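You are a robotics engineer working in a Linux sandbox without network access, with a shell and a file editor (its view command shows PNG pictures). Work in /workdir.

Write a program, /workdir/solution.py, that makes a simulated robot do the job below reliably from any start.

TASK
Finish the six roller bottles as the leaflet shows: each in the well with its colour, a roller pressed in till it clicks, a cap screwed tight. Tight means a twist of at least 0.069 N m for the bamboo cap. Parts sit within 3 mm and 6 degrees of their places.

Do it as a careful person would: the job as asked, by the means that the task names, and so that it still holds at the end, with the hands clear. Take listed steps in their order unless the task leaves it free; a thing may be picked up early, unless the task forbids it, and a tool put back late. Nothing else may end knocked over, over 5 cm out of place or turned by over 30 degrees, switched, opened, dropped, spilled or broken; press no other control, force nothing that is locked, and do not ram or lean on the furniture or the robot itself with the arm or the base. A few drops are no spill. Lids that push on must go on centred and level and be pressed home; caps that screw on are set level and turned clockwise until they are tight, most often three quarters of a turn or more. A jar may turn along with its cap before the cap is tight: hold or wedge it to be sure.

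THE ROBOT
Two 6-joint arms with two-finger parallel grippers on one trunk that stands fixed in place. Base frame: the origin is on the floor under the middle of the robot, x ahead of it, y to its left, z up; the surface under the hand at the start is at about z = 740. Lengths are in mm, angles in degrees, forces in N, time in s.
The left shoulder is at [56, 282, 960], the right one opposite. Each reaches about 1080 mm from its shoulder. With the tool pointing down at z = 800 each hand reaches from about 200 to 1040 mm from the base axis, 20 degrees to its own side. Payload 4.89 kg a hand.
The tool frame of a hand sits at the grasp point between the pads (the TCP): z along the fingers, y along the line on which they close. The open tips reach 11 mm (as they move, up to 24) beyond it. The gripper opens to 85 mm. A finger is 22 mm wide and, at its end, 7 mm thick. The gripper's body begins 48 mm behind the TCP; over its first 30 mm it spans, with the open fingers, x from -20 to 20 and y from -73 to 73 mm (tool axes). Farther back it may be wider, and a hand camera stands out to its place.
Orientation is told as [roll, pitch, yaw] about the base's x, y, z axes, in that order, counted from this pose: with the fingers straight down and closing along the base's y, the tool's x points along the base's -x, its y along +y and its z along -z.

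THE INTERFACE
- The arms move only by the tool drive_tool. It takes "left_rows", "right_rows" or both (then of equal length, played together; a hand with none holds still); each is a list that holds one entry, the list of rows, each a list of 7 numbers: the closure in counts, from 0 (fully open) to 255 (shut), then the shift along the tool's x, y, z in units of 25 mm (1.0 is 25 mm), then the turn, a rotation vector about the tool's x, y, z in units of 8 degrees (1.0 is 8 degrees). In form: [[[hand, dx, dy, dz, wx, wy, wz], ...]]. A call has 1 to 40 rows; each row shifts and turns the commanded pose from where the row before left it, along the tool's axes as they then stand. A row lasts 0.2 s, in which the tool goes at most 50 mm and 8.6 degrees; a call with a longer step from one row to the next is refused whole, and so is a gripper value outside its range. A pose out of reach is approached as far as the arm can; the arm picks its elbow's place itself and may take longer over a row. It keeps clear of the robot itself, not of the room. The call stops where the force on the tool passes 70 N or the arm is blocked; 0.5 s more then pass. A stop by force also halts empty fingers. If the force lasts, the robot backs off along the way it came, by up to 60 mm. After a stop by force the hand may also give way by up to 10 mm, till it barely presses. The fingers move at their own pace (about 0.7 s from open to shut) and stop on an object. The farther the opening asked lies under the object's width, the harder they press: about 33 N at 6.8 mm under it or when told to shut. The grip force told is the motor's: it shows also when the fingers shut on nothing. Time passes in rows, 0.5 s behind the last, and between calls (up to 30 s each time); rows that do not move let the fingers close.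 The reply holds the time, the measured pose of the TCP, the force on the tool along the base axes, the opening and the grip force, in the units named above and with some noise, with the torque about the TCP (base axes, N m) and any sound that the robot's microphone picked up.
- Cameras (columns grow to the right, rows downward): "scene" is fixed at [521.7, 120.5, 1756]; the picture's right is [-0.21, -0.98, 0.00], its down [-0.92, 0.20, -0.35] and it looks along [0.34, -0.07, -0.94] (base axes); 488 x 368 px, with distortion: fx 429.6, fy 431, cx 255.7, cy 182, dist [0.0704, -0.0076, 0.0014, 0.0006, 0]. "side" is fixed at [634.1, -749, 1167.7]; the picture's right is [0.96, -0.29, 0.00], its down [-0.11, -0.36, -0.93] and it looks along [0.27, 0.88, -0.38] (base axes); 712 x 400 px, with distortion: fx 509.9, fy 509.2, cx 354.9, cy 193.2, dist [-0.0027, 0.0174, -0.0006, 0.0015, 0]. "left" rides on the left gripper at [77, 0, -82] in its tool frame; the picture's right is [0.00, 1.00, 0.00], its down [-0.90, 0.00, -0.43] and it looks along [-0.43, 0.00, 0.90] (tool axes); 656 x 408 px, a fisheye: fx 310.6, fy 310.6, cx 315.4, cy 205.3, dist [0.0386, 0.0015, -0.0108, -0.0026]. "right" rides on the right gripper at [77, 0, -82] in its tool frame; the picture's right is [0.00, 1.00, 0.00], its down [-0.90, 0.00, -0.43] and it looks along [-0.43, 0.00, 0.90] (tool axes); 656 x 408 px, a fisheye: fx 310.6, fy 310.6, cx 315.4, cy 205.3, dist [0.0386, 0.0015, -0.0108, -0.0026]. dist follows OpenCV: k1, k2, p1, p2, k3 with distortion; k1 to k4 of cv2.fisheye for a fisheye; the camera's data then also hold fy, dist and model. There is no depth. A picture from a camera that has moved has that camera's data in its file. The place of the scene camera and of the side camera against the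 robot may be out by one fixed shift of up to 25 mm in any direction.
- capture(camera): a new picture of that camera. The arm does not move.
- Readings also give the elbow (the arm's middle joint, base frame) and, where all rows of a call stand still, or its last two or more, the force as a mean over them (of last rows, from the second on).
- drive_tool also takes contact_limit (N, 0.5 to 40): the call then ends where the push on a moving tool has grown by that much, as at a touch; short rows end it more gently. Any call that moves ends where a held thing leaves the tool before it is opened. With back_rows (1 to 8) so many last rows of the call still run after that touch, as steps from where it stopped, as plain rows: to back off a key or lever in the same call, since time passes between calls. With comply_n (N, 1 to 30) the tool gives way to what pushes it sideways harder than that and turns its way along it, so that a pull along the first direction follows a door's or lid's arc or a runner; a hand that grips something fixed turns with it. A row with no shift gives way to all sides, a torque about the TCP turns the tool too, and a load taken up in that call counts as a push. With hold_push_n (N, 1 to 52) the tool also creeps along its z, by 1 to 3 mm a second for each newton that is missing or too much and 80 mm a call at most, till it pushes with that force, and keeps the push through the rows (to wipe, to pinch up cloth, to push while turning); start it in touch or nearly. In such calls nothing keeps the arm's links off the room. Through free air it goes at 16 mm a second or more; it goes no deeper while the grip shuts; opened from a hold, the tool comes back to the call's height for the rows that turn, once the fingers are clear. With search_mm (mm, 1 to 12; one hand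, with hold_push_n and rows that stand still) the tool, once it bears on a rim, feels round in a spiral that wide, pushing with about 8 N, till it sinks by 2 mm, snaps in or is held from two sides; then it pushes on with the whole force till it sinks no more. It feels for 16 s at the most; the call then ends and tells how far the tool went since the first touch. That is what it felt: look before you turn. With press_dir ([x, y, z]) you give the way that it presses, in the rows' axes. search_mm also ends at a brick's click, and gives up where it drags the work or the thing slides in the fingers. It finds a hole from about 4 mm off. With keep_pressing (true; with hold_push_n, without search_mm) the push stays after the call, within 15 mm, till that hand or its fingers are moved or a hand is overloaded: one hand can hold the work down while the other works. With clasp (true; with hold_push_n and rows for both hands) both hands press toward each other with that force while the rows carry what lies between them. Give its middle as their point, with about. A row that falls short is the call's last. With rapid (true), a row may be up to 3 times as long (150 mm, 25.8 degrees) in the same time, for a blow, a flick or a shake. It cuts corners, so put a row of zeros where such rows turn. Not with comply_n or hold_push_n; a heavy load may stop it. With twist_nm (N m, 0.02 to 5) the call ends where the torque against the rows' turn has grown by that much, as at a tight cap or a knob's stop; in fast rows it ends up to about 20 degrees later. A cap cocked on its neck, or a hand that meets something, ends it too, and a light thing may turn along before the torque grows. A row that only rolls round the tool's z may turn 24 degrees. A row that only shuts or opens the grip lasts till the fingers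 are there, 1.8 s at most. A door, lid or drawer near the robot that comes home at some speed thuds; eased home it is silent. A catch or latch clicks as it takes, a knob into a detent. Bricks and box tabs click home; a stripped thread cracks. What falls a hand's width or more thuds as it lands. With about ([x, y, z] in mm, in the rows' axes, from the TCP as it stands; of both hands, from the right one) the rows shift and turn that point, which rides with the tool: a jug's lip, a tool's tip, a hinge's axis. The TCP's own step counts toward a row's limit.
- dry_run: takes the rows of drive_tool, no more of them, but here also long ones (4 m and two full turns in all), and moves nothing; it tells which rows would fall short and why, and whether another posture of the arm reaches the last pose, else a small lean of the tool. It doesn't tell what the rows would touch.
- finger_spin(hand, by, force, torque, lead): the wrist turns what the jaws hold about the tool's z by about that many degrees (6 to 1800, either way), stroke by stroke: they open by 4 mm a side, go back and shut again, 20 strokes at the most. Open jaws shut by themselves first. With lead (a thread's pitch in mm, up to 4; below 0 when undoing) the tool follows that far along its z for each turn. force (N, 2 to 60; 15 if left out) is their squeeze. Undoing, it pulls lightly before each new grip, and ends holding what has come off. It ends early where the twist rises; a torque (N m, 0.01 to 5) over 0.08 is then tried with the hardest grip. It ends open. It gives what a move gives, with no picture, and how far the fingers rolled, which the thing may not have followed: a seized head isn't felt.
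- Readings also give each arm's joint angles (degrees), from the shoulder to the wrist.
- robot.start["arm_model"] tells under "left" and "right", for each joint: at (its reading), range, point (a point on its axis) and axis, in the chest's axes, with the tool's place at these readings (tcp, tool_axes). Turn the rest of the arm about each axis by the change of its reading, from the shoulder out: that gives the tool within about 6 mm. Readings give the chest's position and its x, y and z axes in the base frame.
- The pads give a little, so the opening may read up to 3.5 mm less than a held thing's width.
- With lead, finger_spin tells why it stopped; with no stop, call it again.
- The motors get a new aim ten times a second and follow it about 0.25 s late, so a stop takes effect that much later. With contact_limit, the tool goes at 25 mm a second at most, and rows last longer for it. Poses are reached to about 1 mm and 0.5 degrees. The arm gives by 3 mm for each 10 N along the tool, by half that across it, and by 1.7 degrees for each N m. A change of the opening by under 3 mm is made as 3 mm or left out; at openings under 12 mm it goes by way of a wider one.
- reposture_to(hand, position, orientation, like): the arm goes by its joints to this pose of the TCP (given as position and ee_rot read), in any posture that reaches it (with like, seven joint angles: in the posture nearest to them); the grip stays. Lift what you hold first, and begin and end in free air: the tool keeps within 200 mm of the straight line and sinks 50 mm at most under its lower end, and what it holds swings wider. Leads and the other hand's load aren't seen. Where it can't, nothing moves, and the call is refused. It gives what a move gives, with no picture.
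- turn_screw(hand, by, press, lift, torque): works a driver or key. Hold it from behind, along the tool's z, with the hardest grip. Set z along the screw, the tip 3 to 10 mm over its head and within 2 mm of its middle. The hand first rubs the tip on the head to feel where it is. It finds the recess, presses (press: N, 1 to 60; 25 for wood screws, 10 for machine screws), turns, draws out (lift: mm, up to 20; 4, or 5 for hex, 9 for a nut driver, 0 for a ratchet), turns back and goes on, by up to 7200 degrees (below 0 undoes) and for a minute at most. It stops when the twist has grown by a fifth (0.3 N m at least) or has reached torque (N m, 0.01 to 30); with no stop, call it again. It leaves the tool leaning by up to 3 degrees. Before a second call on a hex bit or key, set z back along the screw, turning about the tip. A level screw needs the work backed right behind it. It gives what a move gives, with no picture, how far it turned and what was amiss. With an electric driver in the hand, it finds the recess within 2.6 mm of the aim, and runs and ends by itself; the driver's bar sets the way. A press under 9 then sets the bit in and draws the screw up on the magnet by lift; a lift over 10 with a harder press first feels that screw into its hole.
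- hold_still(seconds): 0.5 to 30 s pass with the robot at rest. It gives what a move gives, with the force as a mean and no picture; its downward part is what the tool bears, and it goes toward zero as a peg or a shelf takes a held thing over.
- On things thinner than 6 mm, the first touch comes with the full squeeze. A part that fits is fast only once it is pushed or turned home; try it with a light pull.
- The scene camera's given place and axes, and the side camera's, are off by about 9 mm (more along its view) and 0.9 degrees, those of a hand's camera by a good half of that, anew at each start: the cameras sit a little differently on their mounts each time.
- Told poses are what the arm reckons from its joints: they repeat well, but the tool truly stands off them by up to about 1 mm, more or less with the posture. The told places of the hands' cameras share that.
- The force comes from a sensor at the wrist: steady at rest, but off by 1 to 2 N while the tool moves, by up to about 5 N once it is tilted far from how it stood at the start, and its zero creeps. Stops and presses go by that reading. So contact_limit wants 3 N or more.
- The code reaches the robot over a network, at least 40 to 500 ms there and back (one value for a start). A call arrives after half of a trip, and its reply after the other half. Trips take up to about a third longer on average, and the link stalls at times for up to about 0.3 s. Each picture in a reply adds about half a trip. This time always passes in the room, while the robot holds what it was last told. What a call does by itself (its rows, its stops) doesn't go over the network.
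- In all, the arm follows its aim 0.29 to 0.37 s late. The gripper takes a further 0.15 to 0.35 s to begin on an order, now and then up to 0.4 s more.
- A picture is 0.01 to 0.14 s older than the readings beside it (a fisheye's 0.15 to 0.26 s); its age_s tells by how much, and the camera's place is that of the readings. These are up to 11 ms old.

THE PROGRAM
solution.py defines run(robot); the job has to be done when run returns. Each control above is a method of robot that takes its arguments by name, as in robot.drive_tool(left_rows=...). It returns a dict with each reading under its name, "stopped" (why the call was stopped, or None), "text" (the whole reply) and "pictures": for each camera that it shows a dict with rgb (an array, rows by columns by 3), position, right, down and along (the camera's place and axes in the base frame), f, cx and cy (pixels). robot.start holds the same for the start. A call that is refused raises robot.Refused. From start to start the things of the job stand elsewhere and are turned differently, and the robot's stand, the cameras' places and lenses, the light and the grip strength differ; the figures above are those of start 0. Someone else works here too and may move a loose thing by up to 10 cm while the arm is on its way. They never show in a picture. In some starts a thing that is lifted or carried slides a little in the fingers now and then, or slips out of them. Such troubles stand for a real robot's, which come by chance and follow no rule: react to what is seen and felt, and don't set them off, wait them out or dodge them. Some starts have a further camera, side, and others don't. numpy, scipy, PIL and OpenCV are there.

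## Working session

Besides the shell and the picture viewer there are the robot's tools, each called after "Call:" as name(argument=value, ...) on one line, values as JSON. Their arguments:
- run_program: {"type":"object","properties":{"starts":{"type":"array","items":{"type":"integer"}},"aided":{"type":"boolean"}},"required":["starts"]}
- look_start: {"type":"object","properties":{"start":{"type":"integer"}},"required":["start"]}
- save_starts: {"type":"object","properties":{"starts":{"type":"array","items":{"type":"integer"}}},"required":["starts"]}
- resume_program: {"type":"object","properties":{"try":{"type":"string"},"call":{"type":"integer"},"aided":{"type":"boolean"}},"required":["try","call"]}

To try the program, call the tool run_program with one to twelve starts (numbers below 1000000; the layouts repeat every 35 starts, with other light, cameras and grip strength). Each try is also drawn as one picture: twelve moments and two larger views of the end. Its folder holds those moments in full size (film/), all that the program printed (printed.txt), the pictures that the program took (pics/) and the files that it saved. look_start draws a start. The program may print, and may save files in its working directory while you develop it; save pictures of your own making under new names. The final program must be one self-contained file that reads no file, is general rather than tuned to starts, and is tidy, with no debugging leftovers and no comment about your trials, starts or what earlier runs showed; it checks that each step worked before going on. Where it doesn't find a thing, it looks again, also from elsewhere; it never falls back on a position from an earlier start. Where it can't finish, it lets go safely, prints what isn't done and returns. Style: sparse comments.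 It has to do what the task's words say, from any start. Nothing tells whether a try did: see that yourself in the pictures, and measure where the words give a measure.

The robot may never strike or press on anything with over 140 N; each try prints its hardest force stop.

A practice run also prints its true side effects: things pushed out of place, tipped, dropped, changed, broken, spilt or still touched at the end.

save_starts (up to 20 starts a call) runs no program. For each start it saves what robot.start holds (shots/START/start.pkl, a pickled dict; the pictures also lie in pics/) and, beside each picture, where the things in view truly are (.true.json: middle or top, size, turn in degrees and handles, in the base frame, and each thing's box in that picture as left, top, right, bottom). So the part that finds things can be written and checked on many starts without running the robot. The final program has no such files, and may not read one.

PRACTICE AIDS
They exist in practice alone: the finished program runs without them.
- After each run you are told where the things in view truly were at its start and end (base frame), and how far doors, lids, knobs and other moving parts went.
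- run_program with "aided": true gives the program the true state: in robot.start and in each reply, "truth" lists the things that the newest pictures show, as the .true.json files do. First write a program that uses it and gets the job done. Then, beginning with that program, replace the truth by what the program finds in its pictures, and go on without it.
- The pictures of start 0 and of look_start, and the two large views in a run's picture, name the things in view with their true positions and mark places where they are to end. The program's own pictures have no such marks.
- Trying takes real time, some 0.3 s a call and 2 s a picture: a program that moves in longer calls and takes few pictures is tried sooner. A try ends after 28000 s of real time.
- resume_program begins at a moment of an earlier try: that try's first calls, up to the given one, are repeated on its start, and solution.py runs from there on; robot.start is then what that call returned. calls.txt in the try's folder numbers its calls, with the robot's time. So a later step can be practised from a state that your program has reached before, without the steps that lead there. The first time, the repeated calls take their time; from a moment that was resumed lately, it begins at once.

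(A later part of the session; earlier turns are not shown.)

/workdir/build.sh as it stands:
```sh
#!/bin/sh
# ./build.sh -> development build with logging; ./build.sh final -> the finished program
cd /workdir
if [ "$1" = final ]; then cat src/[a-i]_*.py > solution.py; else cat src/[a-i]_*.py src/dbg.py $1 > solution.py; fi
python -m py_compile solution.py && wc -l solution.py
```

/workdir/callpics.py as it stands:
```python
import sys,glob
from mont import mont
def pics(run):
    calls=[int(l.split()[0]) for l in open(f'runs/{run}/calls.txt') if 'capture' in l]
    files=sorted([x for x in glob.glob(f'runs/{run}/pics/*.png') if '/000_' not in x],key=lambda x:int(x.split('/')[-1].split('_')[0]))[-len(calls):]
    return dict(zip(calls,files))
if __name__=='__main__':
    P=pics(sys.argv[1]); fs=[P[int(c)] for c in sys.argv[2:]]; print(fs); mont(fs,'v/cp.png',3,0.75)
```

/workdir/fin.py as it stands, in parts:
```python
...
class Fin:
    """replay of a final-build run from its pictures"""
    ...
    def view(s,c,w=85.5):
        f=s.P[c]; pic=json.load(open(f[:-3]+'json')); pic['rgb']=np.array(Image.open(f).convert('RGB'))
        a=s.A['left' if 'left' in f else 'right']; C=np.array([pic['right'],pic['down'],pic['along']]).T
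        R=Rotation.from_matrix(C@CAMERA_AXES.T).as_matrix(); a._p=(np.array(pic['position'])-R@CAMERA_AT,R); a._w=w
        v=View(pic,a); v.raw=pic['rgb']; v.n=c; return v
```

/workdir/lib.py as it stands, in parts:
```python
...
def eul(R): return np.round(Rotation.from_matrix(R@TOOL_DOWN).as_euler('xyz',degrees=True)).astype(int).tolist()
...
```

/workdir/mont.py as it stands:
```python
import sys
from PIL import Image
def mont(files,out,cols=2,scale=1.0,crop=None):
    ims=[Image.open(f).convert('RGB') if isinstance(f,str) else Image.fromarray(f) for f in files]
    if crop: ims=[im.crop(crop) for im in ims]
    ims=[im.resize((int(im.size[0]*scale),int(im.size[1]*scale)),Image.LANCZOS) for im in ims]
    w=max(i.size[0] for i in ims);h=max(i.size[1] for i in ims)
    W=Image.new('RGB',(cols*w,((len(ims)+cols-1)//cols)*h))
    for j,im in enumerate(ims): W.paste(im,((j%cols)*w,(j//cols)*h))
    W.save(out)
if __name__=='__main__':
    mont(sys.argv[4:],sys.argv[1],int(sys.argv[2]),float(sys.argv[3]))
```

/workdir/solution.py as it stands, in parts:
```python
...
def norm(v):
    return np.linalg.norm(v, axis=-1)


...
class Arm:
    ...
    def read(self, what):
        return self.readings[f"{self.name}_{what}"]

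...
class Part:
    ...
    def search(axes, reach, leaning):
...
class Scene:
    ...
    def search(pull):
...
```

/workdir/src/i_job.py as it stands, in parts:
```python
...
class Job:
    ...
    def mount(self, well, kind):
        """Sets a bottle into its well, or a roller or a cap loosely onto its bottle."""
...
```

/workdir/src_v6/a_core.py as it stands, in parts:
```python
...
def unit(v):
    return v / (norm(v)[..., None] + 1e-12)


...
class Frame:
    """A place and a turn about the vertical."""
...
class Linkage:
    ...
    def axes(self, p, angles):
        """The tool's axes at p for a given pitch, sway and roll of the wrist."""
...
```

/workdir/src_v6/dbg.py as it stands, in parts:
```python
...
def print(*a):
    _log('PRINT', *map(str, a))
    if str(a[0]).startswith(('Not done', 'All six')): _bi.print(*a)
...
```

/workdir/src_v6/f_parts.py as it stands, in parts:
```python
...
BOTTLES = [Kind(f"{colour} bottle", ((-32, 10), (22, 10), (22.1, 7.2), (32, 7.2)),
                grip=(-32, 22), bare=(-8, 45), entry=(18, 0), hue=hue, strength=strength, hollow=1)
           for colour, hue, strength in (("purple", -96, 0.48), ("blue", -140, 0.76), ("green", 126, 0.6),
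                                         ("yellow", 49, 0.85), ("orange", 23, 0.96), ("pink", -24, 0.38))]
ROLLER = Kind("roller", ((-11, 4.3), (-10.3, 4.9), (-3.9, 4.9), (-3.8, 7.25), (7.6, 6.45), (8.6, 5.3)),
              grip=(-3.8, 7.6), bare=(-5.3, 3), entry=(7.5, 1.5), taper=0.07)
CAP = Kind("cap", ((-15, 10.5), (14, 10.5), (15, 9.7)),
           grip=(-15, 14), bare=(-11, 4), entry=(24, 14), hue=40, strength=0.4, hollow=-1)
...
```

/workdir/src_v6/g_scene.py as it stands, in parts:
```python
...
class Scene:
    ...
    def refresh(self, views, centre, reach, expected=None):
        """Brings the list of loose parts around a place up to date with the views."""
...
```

View /workdir/v/tops033.png

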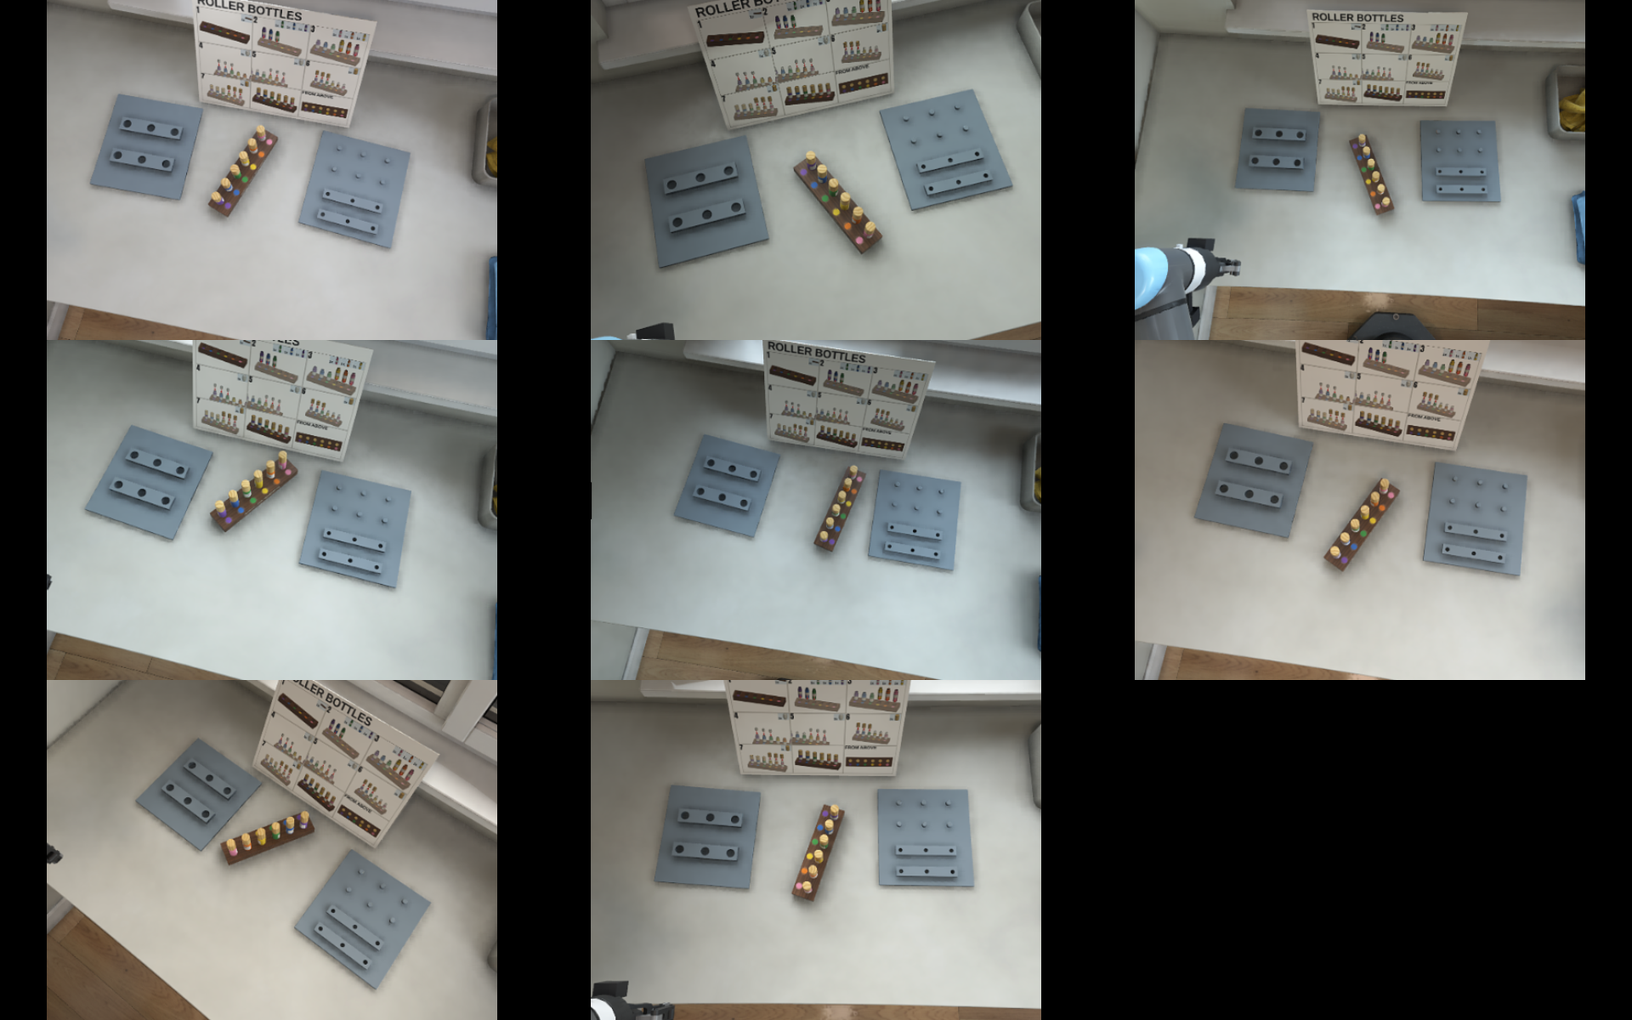

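```bash
cd /workdir; cmp solution.py runs/033_start245/solution.py && echo same; ls runs | tail -2
```

```text
same
033_start252
033_start255
```

Call:
run_program(starts=[256,257,258,259,260,261,262,263])

```text
start 256: the program ran to its end; ended at 1404 s after 764 calls; force stops 0; side effects: none; picture: runs/034_start256/film.png
truly, at the start (base frame, mm): bottle block middle [864.0, 112.0, 752.0], turned -54.0 degrees; purple roller bottle middle [850.0, 344.0, 780.0], turned 9.0 degrees; blue roller bottle middle [810.0, 509.0, 780.0], turned -160.0 degrees; green roller bottle middle [958.0, 418.0, 780.0], turned -169.0 degrees; yellow roller bottle middle [865.0, 240.0, 750.0], turned 173.0 degrees; orange roller bottle middle [972.0, 261.0, 772.0], turned -154.0 degrees; pink roller bottle middle [982.0, 467.0, 780.0], turned -123.0 degrees; steel roller middle [660.0, -184.0, 747.0], turned -148.0 degrees; bamboo cap middle [798.0, 13.0, 750.0], turned -79.0 degrees; steel roller middle [745.0, -255.0, 755.0], turned 154.0 degrees; bamboo cap middle [961.0, -308.0, 750.0], turned -72.0 degrees; steel roller middle [707.0, -231.0, 747.0], turned -36.0 degrees; bamboo cap middle [882.0, -277.0, 758.0], turned -95.0 degrees; steel roller middle [884.0, -148.0, 755.0], turned -52.0 degrees; bamboo cap middle [1019.0, -51.0, 750.0], turned 26.0 degrees; steel roller middle [982.0, -115.0, 755.0], turned -3.0 degrees
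truly, at the end (base frame, mm): bottle block middle [862.0, 110.0, 752.0], turned -55.0 degrees; purple roller bottle middle [811.0, 196.0, 778.0], turned -46.0 degrees; blue roller bottle middle [833.0, 163.0, 778.0], turned 102.0 degrees; green roller bottle middle [856.0, 131.0, 778.0], turned 63.0 degrees; yellow roller bottle middle [878.0, 98.0, 778.0], turned -117.0 degrees; orange roller bottle middle [901.0, 65.0, 778.0], turned 117.0 degrees; pink roller bottle middle [924.0, 32.0, 778.0], turned -65.0 degrees; steel roller middle [901.0, 65.0, 814.0], turned 11.0 degrees; bamboo cap middle [811.0, 196.0, 815.0], turned -158.0 degrees; steel roller middle [811.0, 196.0, 814.0], turned 135.0 degrees; bamboo cap middle [901.0, 65.0, 815.0], turned -42.0 degrees; steel roller middle [833.0, 163.0, 814.0], turned -103.0 degrees; bamboo cap middle [856.0, 131.0, 815.0], turned -133.0 degrees; steel roller middle [878.0, 98.0, 814.0], turned -147.0 degrees; bamboo cap middle [924.0, 32.0, 815.0], turned 72.0 degrees; steel roller middle [924.0, 32.0, 814.0], turned -178.0 degrees
All six bottles are finished.

start 257: the program ran to its end; ended at 2030 s after 1194 calls; force stops 0; side effects: none; picture: runs/034_start257/film.png
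truly, at the start (base frame, mm): bottle block middle [823.0, 199.0, 752.0], turned 141.0 degrees; purple roller bottle middle [926.0, 525.0, 772.0], turned 143.0 degrees; blue roller bottle middle [754.0, 486.0, 780.0], turned 164.0 degrees; green roller bottle middle [917.0, 478.0, 750.0], turned 86.0 degrees; yellow roller bottle middle [915.0, 435.0, 750.0], turned -92.0 degrees; orange roller bottle middle [836.0, 380.0, 780.0], turned 150.0 degrees; pink roller bottle middle [773.0, 554.0, 780.0], turned -36.0 degrees; steel roller middle [691.0, -101.0, 755.0], turned 135.0 degrees; bamboo cap middle [737.0, -226.0, 750.0], turned 35.0 degrees; steel roller middle [767.0, 65.0, 747.0], turned 55.0 degrees; bamboo cap middle [981.0, -145.0, 750.0], turned -110.0 degrees; steel roller middle [667.0, -94.0, 747.0], turned 125.0 degrees; bamboo cap middle [835.0, 59.0, 755.0], turned 49.0 degrees; steel roller middle [823.0, -203.0, 747.0], turned -127.0 degrees; bamboo cap middle [915.0, 62.0, 754.0], turned 99.0 degrees; steel roller middle [927.0, -11.0, 755.0], turned 166.0 degrees
truly, at the end (base frame, mm): bottle block middle [825.0, 200.0, 752.0], turned 140.0 degrees; purple roller bottle middle [897.0, 131.0, 778.0], turned 70.0 degrees; blue roller bottle middle [867.0, 156.0, 778.0], turned 38.0 degrees; green roller bottle middle [836.0, 182.0, 778.0], turned -26.0 degrees; yellow roller bottle middle [805.0, 208.0, 778.0], turned -142.0 degrees; orange roller bottle middle [774.0, 233.0, 778.0], turned 81.0 degrees; pink roller bottle middle [743.0, 259.0, 778.0], turned -161.0 degrees; steel roller middle [897.0, 131.0, 814.0], turned -51.0 degrees; bamboo cap middle [897.0, 131.0, 815.0], turned 110.0 degrees; steel roller middle [867.0, 156.0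, 814.0], turned -50.0 degrees; bamboo cap middle [981.0, -145.0, 750.0], turned -110.0 degrees; steel roller middle [593.0, -241.0, 747.0], turned 101.0 degrees; bamboo cap middle [867.0, 156.0, 815.0], turned -28.0 degrees; steel roller middle [836.0, 182.0, 814.0], turned 74.0 degrees; bamboo cap middle [805.0, 208.0, 815.0], turned 135.0 degrees; steel roller middle [805.0, 208.0, 814.0], turned 150.0 degrees
orange bottle, seating: the orange bottle is not in its place
orange bottle, seating: the orange bottle is not in its place
orange bottle, seating: the orange bottle is not in its place
orange bottle, seating: the orange bottle is not in its place
orange bottle, seating: the orange bottle is not in its place
orange bottle, seating: the orange bottle is not in its place
orange bottle, seating: the orange bottle is not in its place
orange bottle, seating: the orange bottle is not in its place
pink bottle, seating: the pink bottle is not in its place
pink bottle, seating: the pink bottle is not in its place
purple bottle, roller: the roller did not go in
pink bottle, roller: the roller is not in the fingers
Not done: orange bottle, seating

start 258: the program ran to its end; ended at 1783 s after 824 calls; force stops 0; side effects: none; picture: runs/034_start258/film.png
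truly, at the start (base frame, mm): bottle block middle [805.0, 19.0, 752.0], turned 84.0 degrees; purple roller bottle middle [810.0, 199.0, 780.0], turned 44.0 degrees; blue roller bottle middle [813.0, 459.0, 750.0], turned -4.0 degrees; green roller bottle middle [832.0, 284.0, 780.0], turned -101.0 degrees; yellow roller bottle middle [846.0, 365.0, 780.0], turned -153.0 degrees; orange roller bottle middle [890.0, 401.0, 780.0], turned 166.0 degrees; pink roller bottle middle [952.0, 316.0, 780.0], turned 149.0 degrees; steel roller middle [790.0, -344.0, 755.0], turned 21.0 degrees; bamboo cap middle [942.0, -296.0, 758.0], turned 55.0 degrees; steel roller middle [711.0, -319.0, 747.0], turned 108.0 degrees; bamboo cap middle [1104.0, -291.0, 750.0], turned -178.0 degrees; steel roller middle [757.0, -426.0, 747.0], turned -72.0 degrees; bamboo cap middle [951.0, -251.0, 758.0], turned 85.0 degrees; steel roller middle [859.0, -213.0, 755.0], turned 35.0 degrees; bamboo cap middle [889.0, -251.0, 758.0], turned 88.0 degrees; steel roller middle [831.0, -136.0, 747.0], turned 79.0 degrees
truly, at the end (base frame, mm): bottle block middle [804.0, 19.0, 752.0], turned 85.0 degrees; purple roller bottle middle [789.0, -81.0, 778.0], turned -33.0 degrees; blue roller bottle middle [792.0, -41.0, 778.0], turned 169.0 degrees; green roller bottle middle [795.0, -1.0, 778.0], turned 140.0 degrees; yellow roller bottle middle [798.0, 39.0, 778.0], turned 71.0 degrees; orange roller bottle middle [802.0, 79.0, 778.0], turned 22.0 degrees; pink roller bottle middle [805.0, 119.0, 778.0], turned 18.0 degrees; steel roller middle [792.0, -41.0, 814.0], turned 28.0 degrees; bamboo cap middle [792.0, -41.0, 815.0], turned 31.0 degrees; steel roller middle [789.0, -81.0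, 814.0], turned 33.0 degrees; bamboo cap middle [805.0, 119.0, 815.0], turned 121.0 degrees; steel roller middle [802.0, 79.0, 814.0], turned -96.0 degrees; bamboo cap middle [795.0, -1.0, 815.0], turned 22.0 degrees; steel roller middle [798.0, 39.0, 814.0], turned 122.0 degrees; bamboo cap middle [789.0, -81.0, 815.0], turned 131.0 degrees; steel roller middle [795.0, -1.0, 814.0], turned -143.0 degrees
purple bottle, cap: the cap is not in the fingers
All six bottles are finished.

start 259: the program ran to its end; ended at 1715 s after 832 calls; force stops 0; side effects: none; picture: runs/034_start259/film.png
truly, at the start (base frame, mm): bottle block middle [817.0, 87.0, 752.0], turned 179.0 degrees; purple roller bottle middle [937.0, 323.0, 780.0], turned 14.0 degrees; blue roller bottle middle [813.0, 288.0, 780.0], turned -105.0 degrees; green roller bottle middle [818.0, 411.0, 780.0], turned -108.0 degrees; yellow roller bottle middle [881.0, 232.0, 750.0], turned -1.0 degrees; orange roller bottle middle [956.0, 452.0, 772.0], turned -91.0 degrees; pink roller bottle middle [899.0, 411.0, 780.0], turned -133.0 degrees; steel roller middle [742.0, -138.0, 755.0], turned -21.0 degrees; bamboo cap middle [813.0, -194.0, 758.0], turned -16.0 degrees; steel roller middle [690.0, -167.0, 755.0], turned 87.0 degrees; bamboo cap middle [886.0, -64.0, 758.0], turned -37.0 degrees; steel roller middle [646.0, -225.0, 747.0], turned 124.0 degrees; bamboo cap middle [849.0, -280.0, 758.0], turned -98.0 degrees; steel roller middle [775.0, -70.0, 755.0], turned -32.0 degrees; bamboo cap middle [937.0, -133.0, 758.0], turned -144.0 degrees; steel roller middle [807.0, -308.0, 747.0], turned 180.0 degrees
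truly, at the end (base frame, mm): bottle block middle [815.0, 88.0, 752.0], turned 179.0 degrees; purple roller bottle middle [915.0, 78.0, 778.0], turned 21.0 degrees; blue roller bottle middle [875.0, 79.0, 778.0], turned -150.0 degrees; green roller bottle middle [835.0, 80.0, 778.0], turned -152.0 degrees; yellow roller bottle middle [795.0, 81.0, 778.0], turned -58.0 degrees; orange roller bottle middle [755.0, 83.0, 778.0], turned 8.0 degrees; pink roller bottle middle [714.0, 84.0, 778.0], turned -167.0 degrees; steel roller middle [835.0, 80.0, 814.0], turned 167.0 degrees; bamboo cap middle [875.0, 79.0, 815.0], turned 118.0 degrees; steel roller middle [875.0, 79.0, 814.0], turned -176.0 degrees; bamboo cap middle [795.0, 81.0, 815.0], turned 114.0 degrees; steel roller middle [915.0, 78.0, 814.0], turned 74.0 degrees; bamboo cap middle [835.0, 80.0, 815.0], turned 137.0 degrees; steel roller middle [795.0, 81.0, 814.0], turned -171.0 degrees; bamboo cap middle [755.0, 83.0, 815.0], turned -42.0 degrees; steel roller middle [755.0, 83.0, 814.0], turned -8.0 degrees
pink bottle, roller: the roller is not in the fingers
All six bottles are finished.

start 260: the program ran to its end; ended at 1912 s after 859 calls; force stops 0; side effects: none; picture: runs/034_start260/film.png
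truly, at the start (base frame, mm): bottle block middle [755.0, 146.0, 752.0], turned -155.0 degrees; purple roller bottle middle [979.0, 542.0, 750.0], turned -88.0 degrees; blue roller bottle middle [945.0, 370.0, 780.0], turned 159.0 degrees; green roller bottle middle [816.0, 399.0, 780.0], turned 85.0 degrees; yellow roller bottle middle [811.0, 289.0, 750.0], turned -176.0 degrees; orange roller bottle middle [753.0, 604.0, 750.0], turned 1.0 degrees; pink roller bottle middle [931.0, 328.0, 780.0], turned 8.0 degrees; steel roller middle [667.0, -66.0, 747.0], turned 89.0 degrees; bamboo cap middle [993.0, -77.0, 750.0], turned 151.0 degrees; steel roller middle [744.0, -100.0, 755.0], turned 147.0 degrees; bamboo cap middle [997.0, -125.0, 750.0], turned 159.0 degrees; steel roller middle [675.0, -45.0, 747.0], turned 6.0 degrees; bamboo cap middle [814.0, -285.0, 750.0], turned 158.0 degrees; steel roller middle [894.0, -37.0, 755.0], turned 108.0 degrees; bamboo cap middle [874.0, -134.0, 758.0], turned 96.0 degrees; steel roller middle [821.0, -251.0, 747.0], turned -78.0 degrees
truly, at the end (base frame, mm): bottle block middle [756.0, 147.0, 752.0], turned -155.0 degrees; purple roller bottle middle [850.0, 182.0, 778.0], turned 106.0 degrees; blue roller bottle middle [813.0, 166.0, 778.0], turned -58.0 degrees; green roller bottle middle [777.0, 148.0, 778.0], turned -135.0 degrees; yellow roller bottle middle [741.0, 131.0, 778.0], turned 13.0 degrees; orange roller bottle middle [705.0, 114.0, 778.0], turned -76.0 degrees; pink roller bottle middle [669.0, 98.0, 778.0], turned -165.0 degrees; steel roller middle [777.0, 148.0, 814.0], turned -67.0 degrees; bamboo cap middle [705.0, 114.0, 815.0], turned -139.0 degrees; steel roller middle [813.0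, 166.0, 814.0], turned 59.0 degrees; bamboo cap middle [669.0, 98.0, 815.0], turned -114.0 degrees; steel roller middle [850.0, 182.0, 814.0], turned 22.0 degrees; bamboo cap middle [813.0, 166.0, 815.0], turned 108.0 degrees; steel roller middle [741.0, 131.0, 814.0], turned 161.0 degrees; bamboo cap middle [777.0, 148.0, 815.0], turned 170.0 degrees; steel roller middle [669.0, 98.0, 814.0], turned -161.0 degrees
yellow bottle, seating: the yellow bottle is not in the fingers
purple bottle, roller: the roller is not in the fingers
All six bottles are finished.

start 261: the program ran to its end; ended at 1515 s after 821 calls; force stops 0; side effects: none; picture: runs/034_start261/film.png
truly, at the start (base frame, mm): bottle block middle [748.0, 131.0, 752.0], turned -14.0 degrees; purple roller bottle middle [748.0, 284.0, 780.0], turned -147.0 degrees; blue roller bottle middle [970.0, 313.0, 764.0], turned 40.0 degrees; green roller bottle middle [858.0, 260.0, 772.0], turned -52.0 degrees; yellow roller bottle middle [873.0, 505.0, 780.0], turned 172.0 degrees; orange roller bottle middle [821.0, 555.0, 750.0], turned 0.0 degrees; pink roller bottle middle [920.0, 484.0, 780.0], turned -115.0 degrees; steel roller middle [648.0, -85.0, 747.0], turned 40.0 degrees; bamboo cap middle [841.0, -384.0, 750.0], turned -83.0 degrees; steel roller middle [692.0, -212.0, 755.0], turned 45.0 degrees; bamboo cap middle [1018.0, -119.0, 750.0], turned -162.0 degrees; steel roller middle [697.0, -315.0, 747.0], turned 35.0 degrees; bamboo cap middle [820.0, -53.0, 758.0], turned 94.0 degrees; steel roller middle [750.0, -118.0, 755.0], turned -78.0 degrees; bamboo cap middle [932.0, 25.0, 750.0], turned 80.0 degrees; steel roller middle [936.0, -264.0, 755.0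], turned 39.0 degrees
truly, at the end (base frame, mm): bottle block middle [749.0, 131.0, 752.0], turned -14.0 degrees; purple roller bottle middle [653.0, 162.0, 778.0], turned 171.0 degrees; blue roller bottle middle [692.0, 152.0, 778.0], turned 135.0 degrees; green roller bottle middle [731.0, 143.0, 778.0], turned -85.0 degrees; yellow roller bottle middle [769.0, 132.0, 778.0], turned 126.0 degrees; orange roller bottle middle [808.0, 123.0, 778.0], turned -48.0 degrees; pink roller bottle middle [848.0, 114.0, 778.0], turned 172.0 degrees; steel roller middle [769.0, 132.0, 814.0], turned 26.0 degrees; bamboo cap middle [769.0, 132.0, 815.0], turned 154.0 degrees; steel roller middle [653.0, 162.0, 814.0], turned 117.0 degrees; bamboo cap middle [848.0, 114.0, 815.0], turned -101.0 degrees; steel roller middle [692.0, 152.0, 814.0], turned 58.0 degrees; bamboo cap middle [731.0, 143.0, 815.0], turned -59.0 degrees; steel roller middle [731.0, 143.0, 814.0], turned -69.0 degrees; bamboo cap middle [808.0, 123.0, 815.0], turned -102.0 degrees; steel roller middle [848.0, 114.0, 814.0], turned -48.0 degrees
All six bottles are finished.

start 262: the program ran to its end; ended at 1448 s after 754 calls; force stops 0; side effects: none; picture: runs/034_start262/film.png
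truly, at the start (base frame, mm): bottle block middle [796.0, 65.0, 752.0], turned -120.0 degrees; purple roller bottle middle [857.0, 461.0, 780.0], turned -104.0 degrees; blue roller bottle middle [789.0, 185.0, 750.0], turned -175.0 degrees; green roller bottle middle [986.0, 361.0, 750.0], turned -84.0 degrees; yellow roller bottle middle [952.0, 305.0, 780.0], turned -8.0 degrees; orange roller bottle middle [904.0, 275.0, 780.0], turned -86.0 degrees; pink roller bottle middle [903.0, 238.0, 780.0], turned -47.0 degrees; steel roller middle [724.0, -322.0, 755.0], turned -103.0 degrees; bamboo cap middle [862.0, -302.0, 758.0], turned 143.0 degrees; steel roller middle [692.0, -244.0, 755.0], turned -110.0 degrees; bamboo cap middle [860.0, -105.0, 758.0], turned -171.0 degrees; steel roller middle [637.0, -286.0, 747.0], turned 145.0 degrees; bamboo cap middle [936.0, -289.0, 758.0], turned 156.0 degrees; steel roller middle [943.0, -127.0, 755.0], turned -17.0 degrees; bamboo cap middle [903.0, -115.0, 758.0], turned 146.0 degrees; steel roller middle [898.0, -176.0, 755.0], turned 49.0 degrees
truly, at the end (base frame, mm): bottle block middle [793.0, 67.0, 752.0], turned -119.0 degrees; purple roller bottle middle [847.0, 151.0, 778.0], turned 164.0 degrees; blue roller bottle middle [827.0, 116.0, 778.0], turned -103.0 degrees; green roller bottle middle [808.0, 81.0, 778.0], turned -84.0 degrees; yellow roller bottle middle [788.0, 46.0, 778.0], turned 174.0 degrees; orange roller bottle middle [769.0, 11.0, 778.0], turned -179.0 degrees; pink roller bottle middle [750.0, -23.0, 778.0], turned 141.0 degrees; steel roller middle [808.0, 81.0, 814.0], turned 179.0 degrees; bamboo cap middle [788.0, 46.0, 815.0], turned 165.0 degrees; steel roller middle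 [827.0, 116.0, 814.0], turned -95.0 degrees; bamboo cap middle [808.0, 81.0, 815.0], turned 171.0 degrees; steel roller middle [847.0, 151.0, 814.0], turned 24.0 degrees; bamboo cap middle [750.0, -23.0, 815.0], turned -165.0 degrees; steel roller middle [750.0, -23.0, 814.0], turned 139.0 degrees; bamboo cap middle [769.0, 11.0, 815.0], turned 160.0 degrees; steel roller middle [769.0, 11.0, 814.0], turned 129.0 degrees
All six bottles are finished.

start 263: the program ran to its end; ended at 2722 s after 1602 calls; force stops 1, the hardest at 327 N; side effects: roll bottle4 on the floor; roll bottle5 on the floor; roll ball0 on the floor; roll ball1 on the floor; roll cap1 on the floor; roll ball2 on the floor; picture: runs/034_start263/film.png
truly, at the start (base frame, mm): bottle block middle [754.0, 51.0, 752.0], turned -80.0 degrees; purple roller bottle middle [823.0, 291.0, 780.0], turned -130.0 degrees; blue roller bottle middle [881.0, 491.0, 750.0], turned -4.0 degrees; green roller bottle middle [797.0, 366.0, 780.0], turned -99.0 degrees; yellow roller bottle middle [810.0, 240.0, 780.0], turned -141.0 degrees; orange roller bottle middle [937.0, 313.0, 780.0], turned -162.0 degrees; pink roller bottle middle [931.0, 180.0, 750.0], turned -1.0 degrees; steel roller middle [655.0, -211.0, 747.0], turned 139.0 degrees; bamboo cap middle [873.0, -141.0, 758.0], turned 152.0 degrees; steel roller middle [644.0, -301.0, 747.0], turned -75.0 degrees; bamboo cap middle [783.0, -322.0, 758.0], turned 165.0 degrees; steel roller middle [739.0, -334.0, 755.0], turned -146.0 degrees; bamboo cap middle [831.0, -52.0, 750.0], turned -76.0 degrees; steel roller middle [863.0, -305.0, 755.0], turned -12.0 degrees; bamboo cap middle [797.0, -260.0, 758.0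], turned 178.0 degrees; steel roller middle [955.0, -186.0, 747.0], turned 17.0 degrees
truly, at the end (base frame, mm): bottle block middle [550.0, 41.0, 752.0], turned -97.0 degrees; purple roller bottle middle [-7319.0, 11703.0, -60007.0], turned 90.0 degrees; blue roller bottle middle [-7373.0, 12721.0, -60005.0], turned 61.0 degrees; green roller bottle middle [401.0, -75.0, 750.0], turned 122.0 degrees; yellow roller bottle middle [-7361.0, 14714.0, -59973.0], turned 94.0 degrees; orange roller bottle middle [194.0, -73.0, 53.0], turned -138.0 degrees; pink roller bottle middle [140.0, -315.0, 10.0], turned 162.0 degrees; steel roller middle [194.0, -73.0, 17.0], turned 3.0 degrees; bamboo cap middle [691.0, -421.0, 750.0], turned -106.0 degrees; steel roller middle [55.0, -1811.0, 7.0], turned -49.0 degrees; bamboo cap middle [163.0, 305.0, 10.0], turned 91.0 degrees; steel roller middle [162.0, 307.0, 11.0], turned 102.0 degrees; bamboo cap middle [565.0, -388.0, 750.0], turned -105.0 degrees; steel roller middle [432.0, -56.0, 750.0], turned -60.0 degrees; bamboo cap middle [579.0, -280.0, 750.0], turned -90.0 degrees; steel roller middle [129.0, -349.0, 10.0], turned -18.0 degrees
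getting ready: the right arm was stopped: stopped in row 10 (right hand): the held thing left the tool; the commanded pose is now the measured one
yellow bottle, roller: the fingers met something beside the roller
blue bottle, cap: the cap is not in the fingers
blue bottle, cap: the block was not found
blue bottle, cap: the block was not found
blue bottle, cap: the block was not found
blue bottle, cap: the block was not found
blue bottle, cap: the block was not found
blue bottle, cap: the block was not found
blue bottle, cap: the block was not found
green bottle, cap: the block was not found
green bottle, cap: the block was not found
green bottle, cap: the block was not found
green bottle, cap: the block was not found
green bottle, cap: the block was not found
green bottle, cap: the block was not found
green bottle, cap: the block was not found
green bottle, cap: the block was not found
yellow bottle, cap: the block was not found
yellow bottle, cap: the block was not found
yellow bottle, cap: the block was not found
yellow bottle, cap: the block was not found
yellow bottle, cap: the block was not found
yellow bottle, cap: the block was not found
yellow bottle, cap: the block was not found
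yellow bottle, cap: the block was not found
orange bottle, cap: the block was not found
orange bottle, cap: the block was not found
orange bottle, cap: the block was not found
orange bottle, cap: the block was not found
orange bottle, cap: the block was not found
orange bottle, cap: the block was not found
orange bottle, cap: the block was not found
orange bottle, cap: the block was not found
pink bottle, cap: the block was not found
pink bottle, cap: the block was not found
pink bottle, cap: the block was not found
pink bottle, cap: the block was not found
pink bottle, cap: the block was not found
pink bottle, cap: the block was not found
pink bottle, cap: the block was not found
pink bottle, cap: the block was not found
putting the block back: the block was not found
putting the block back: the block was not found
putting the block back: the block was not found
Not done: blue bottle, cap; green bottle, cap; yellow bottle, cap; orange bottle, cap; pink bottle, cap; putting the block back
```

```bash
cd /workdir; ls runs/034_start263/film; grep -v -E 'drive_tool$|capture$' runs/034_start263/calls.txt | head -5; sed -n 440,560p runs/034_start263/calls.txt | awk '{printf "%s:%d%s ", $1,$2,($4=="capture"?"c":"")}'
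```

```text
00_0s.png
01_65s.png
02_148s.png
03_237s.png
04_367s.png
05_699s.png
06_864s.png
07_1185s.png
08_1462s.png
09_1802s.png
10_2457s.png
11_2722s.png
440:753 441:755 442:757 443:758 444:763 445:764 446:764c 447:766 448:767 449:768 450:772 451:773 452:775 453:776 454:778 455:778c 456:780 457:784 458:786 459:790 460:791 461:793 462:797 463:798 464:799 465:804 466:804 467:806 468:810 469:811 470:812 471:815 472:816 473:818 474:820 475:821 476:824 477:828 478:830 479:831 480:834 481:835 482:837 483:838 484:841 485:842 486:844 487:845 488:848 489:849 490:851 491:852 492:855 493:856 494:857 495:859 496:860 497:863 498:865 499:866 500:867 501:868 502:870 503:871 504:873 505:875 506:875c 507:878 508:878c 509:883 510:884 511:886 512:888 513:889 514:893 515:893c 516:894 517:896 518:897 519:899 520:900 521:901 522:902 523:903 524:906 525:906c 526:908 527:908c 528:910 529:910c 530:912 531:912c 532:914 533:914c 534:916 535:917c 536:921 537:922 538:925 539:926 540:928 541:930 542:934 543:935 544:936 545:938 546:940 547:940c 548:942 549:942c 550:945 551:946 552:948 553:950 554:951 555:955 556:955c 557:957 558:958c 559:960 560:960c 
```

```bash
cd /workdir; sed -n 556,640p runs/034_start263/calls.txt | awk '{printf "%s:%d%s ", $1,$2,($4=="capture"?"c":"")}'; python callpics.py 034_start263 446 455 515 525 556 558 >/dev/null
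```

```text
556:955c 557:957 558:958c 559:960 560:960c 561:964 562:964c 563:966 564:966c 565:968 566:969 567:973 568:977 569:978 570:980 571:982 572:982c 573:985 574:985c 575:988 576:990 577:992 578:993 579:995 580:998 581:1002 582:1003 583:1004 584:1006 585:1008 586:1008c 587:1010 588:1010c 589:1013 590:1014 591:1016 592:1018 593:1019 594:1023 595:1023c 596:1026 597:1026c 598:1028 599:1028c 600:1032 601:1032c 602:1034 603:1034c 604:1035 605:1037 606:1040 607:1044 608:1045 609:1046 610:1048 611:1051 612:1051c 613:1054 614:1054c 615:1057 616:1059 617:1061 618:1062 619:1064 620:1067 621:1067c 622:1069 623:1069c 624:1072 625:1072c 626:1075 627:1075c 628:1078 629:1078c 630:1079 631:1081 632:1085 633:1089 634:1090 635:1092 636:1094 637:1094c 638:1096 639:1096c 640:1100 
```

View /workdir/v/cp.png

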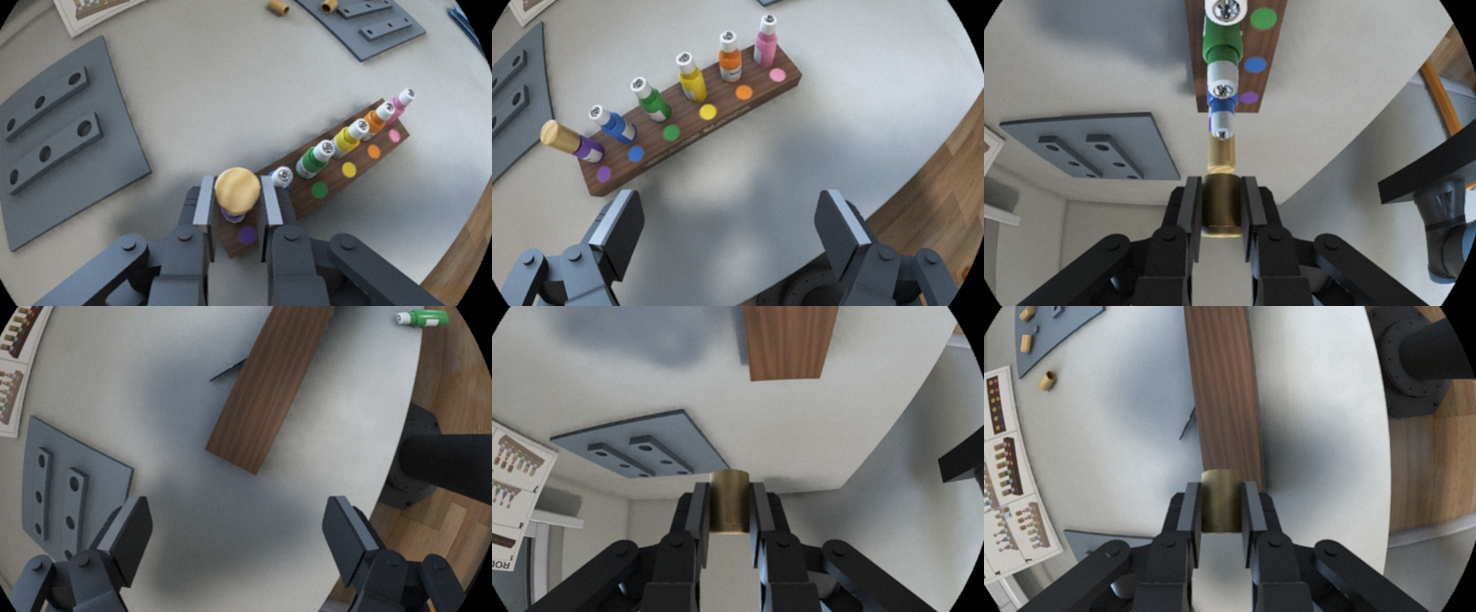

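```bash
cd /workdir
python - <<'EOF'
import glob,re
n=0;hits=[]
for f in sorted(glob.glob('runs/02[479]*/log.txt')):
    L=open(f).read().split('\n'); kind=None
    for i,l in enumerate(L):
        m=re.search(r' mount \d (.*)',l)
        if m: kind=m[1]; n+=kind=='cap'
        if '=push 8' in l: hits.append(kind); 
        if '=push 8' in l and kind=='cap': print(f[5:18],L[i-1].strip()[:70],'|',l.strip()[:60])
import collections; print(n,collections.Counter(hits))
EOF
cat > src/x7.py <<'EOF'

def run(robot):
    s = robot.start
    _bi.print(s['stopped'], [s['right_' + k] for k in ('position', 'ee_rot', 'force', 'wrist_torque', 'grip_width')])
    r = robot.capture(camera='right')
    for t in r['truth']:
        if norm(np.array(t['centre']) - s['right_position']) < 75: _bi.print(t['name'], t['centre'], t['tilt'], t['yaw'])
EOF
./build.sh src/x7.py
```

```text
024_start34/l 723    SLIP [-2.4,0.1,-1.5] tilt1 down [0.7,0.0,0.7] | 724    =push 8 [538.2,144.1,831.8]
024_start37/l 520    SLIP [1.9,0.0,-0.1] tilt2 down [-0.7,0.0,0.7] | 521    =push 8 [588.0,65.7,839.7]
024_start86/l 748    =lower [584.6,39.6,840.5] 11.42 | 750    =push 8 [583.9,41.4,835.3]
029_start194/ 721    STOP stopped in row 8 (right hand): it sank and bears again, or | 722    =push 8 [580.4,170.6,835.8]
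167 Counter({'roller': 10, 'orange bottle': 5, 'cap': 4, 'blue bottle': 3, 'green bottle': 3, 'purple bottle': 2, 'yellow bottle': 1})
1733 solution.py
```

Call:
resume_program(try="034_start263", call=518, aided=true)

```text
start 263: the program ran to its end; ended at 898 s after 1 calls; force stops 0; side effects: roll cap4 is still touched; picture: runs/035_start263/film.png
truly, at the start (base frame, mm): bottle block middle [754.0, 51.0, 752.0], turned -80.0 degrees; purple roller bottle middle [823.0, 291.0, 780.0], turned -130.0 degrees; blue roller bottle middle [881.0, 491.0, 750.0], turned -4.0 degrees; green roller bottle middle [797.0, 366.0, 780.0], turned -99.0 degrees; yellow roller bottle middle [810.0, 240.0, 780.0], turned -141.0 degrees; orange roller bottle middle [937.0, 313.0, 780.0], turned -162.0 degrees; pink roller bottle middle [931.0, 180.0, 750.0], turned -1.0 degrees; steel roller middle [655.0, -211.0, 747.0], turned 139.0 degrees; bamboo cap middle [873.0, -141.0, 758.0], turned 152.0 degrees; steel roller middle [644.0, -301.0, 747.0], turned -75.0 degrees; bamboo cap middle [783.0, -322.0, 758.0], turned 165.0 degrees; steel roller middle [739.0, -334.0, 755.0], turned -146.0 degrees; bamboo cap middle [831.0, -52.0, 750.0], turned -76.0 degrees; steel roller middle [863.0, -305.0, 755.0], turned -12.0 degrees; bamboo cap middle [797.0, -260.0, 758.0], turned 178.0 degrees; steel roller middle [955.0, -186.0, 747.0], turned 17.0 degrees
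truly, at the end (base frame, mm): bottle block middle [593.0, 64.0, 752.0], turned -91.0 degrees; purple roller bottle middle [601.0, 164.0, 778.0], turned 147.0 degrees; blue roller bottle middle [601.0, 124.0, 778.0], turned 34.0 degrees; green roller bottle middle [601.0, 83.0, 778.0], turned 172.0 degrees; yellow roller bottle middle [600.0, 43.0, 778.0], turned 133.0 degrees; orange roller bottle middle [599.0, 4.0, 778.0], turned -73.0 degrees; pink roller bottle middle [598.0, -36.0, 778.0], turned 101.0 degrees; steel roller middle [599.0, 4.0, 814.0], turned 146.0 degrees; bamboo cap middle [872.0, -141.0, 758.0], turned 152.0 degrees; steel roller middle [601.0, 124.0, 814.0], turned 152.0 degrees; bamboo cap middle [601.0, 164.0, 815.0], turned 97.0 degrees; steel roller middle [601.0, 164.0, 814.0], turned -150.0 degrees; bamboo cap middle [831.0, -52.0, 750.0], turned -76.0 degrees; steel roller middle [601.0, 83.0, 814.0], turned -115.0 degrees; bamboo cap middle [797.0, -260.0, 758.0], turned -180.0 degrees; steel roller middle [598.0, -36.0, 814.0], turned -156.0 degrees
stopped in row 3 (right hand): the force on the tool changed by as much as was asked; the commanded pose now lies on the row's line, as far along as the tool got [[601.9, 105.2, 847.1], [-0.1, -40.7, 90.3], [1.7, 0.0, -2.2], [0.22, 0.29, 0.08], 20.4]
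blue roller bottle [601.0, 124.0, 778.0] 0 34.0
green roller bottle [601.0, 83.0, 778.0] 0 172.0
steel roller [601.0, 124.0, 814.0] 0 152.0
bamboo cap [601.0, 164.0, 815.0] 0 97.0
steel roller [601.0, 164.0, 814.0] 0 -150.0
steel roller [601.0, 83.0, 814.0] 0 -115.0
```

```bash
cd /workdir; ls runs/035_start263/pics | tail -5; ls runs/035_start263/film | tail -2; cat > t77.py <<'EOF'
from fin import *
F=Fin('034_start263'); print(F.A['right'].mount.round(1))
v=F.view(515,20.4); print('515',v.tool[0].round(1),eul(v.tool[1]))
V=[F.view(506),F.view(508)]; sc=F.sc; sc.block=Frame([593,64,0],-91); sc.seated=[[k,ROLLER] for k in BOTTLES]
c=V[0].eye+V[0].axes@unit(np.array([0,-.16,1]))*175; sc.refresh(V,c,100,CAP)
for p in sc.parts: print(p.kind.name,p.centre.round(1),p.axis.round(2),round(p.score,2),round(p.lead,2),norm(p.centre-c).round())
fs=[F.P[506],F.P[508],F.P[515],sorted(glob.glob('runs/035_start263/pics/*right.png'))[-1]]
mont(fs,'v/a.png',2,1.8,(160,60,480,340))
EOF
python t77.py
```

```text
572_right.json
572_right.png
10_778s.png
11_898s.png
[-6.6 -0.7  8.6 -0.6  0.3 -0.4]
515 [602.  105.3 876. ] [0, -41, 90]
cap [ 867.1 -201.1  758.5] [-1.    0.09  0.  ] 0.52 0.15 116.0
cap [832.5 -51.4 750.5] [ 0.97  0.25 -0.  ] 0.35 0.01 92.0
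cap [ 798.2 -131.7  758.5] [ 0.38 -0.92 -0.  ] 0.44 0.13 20.0
cap [ 800.2 -261.9  758.5] [ 0. -1.  0.] 0.52 0.17 137.0
```

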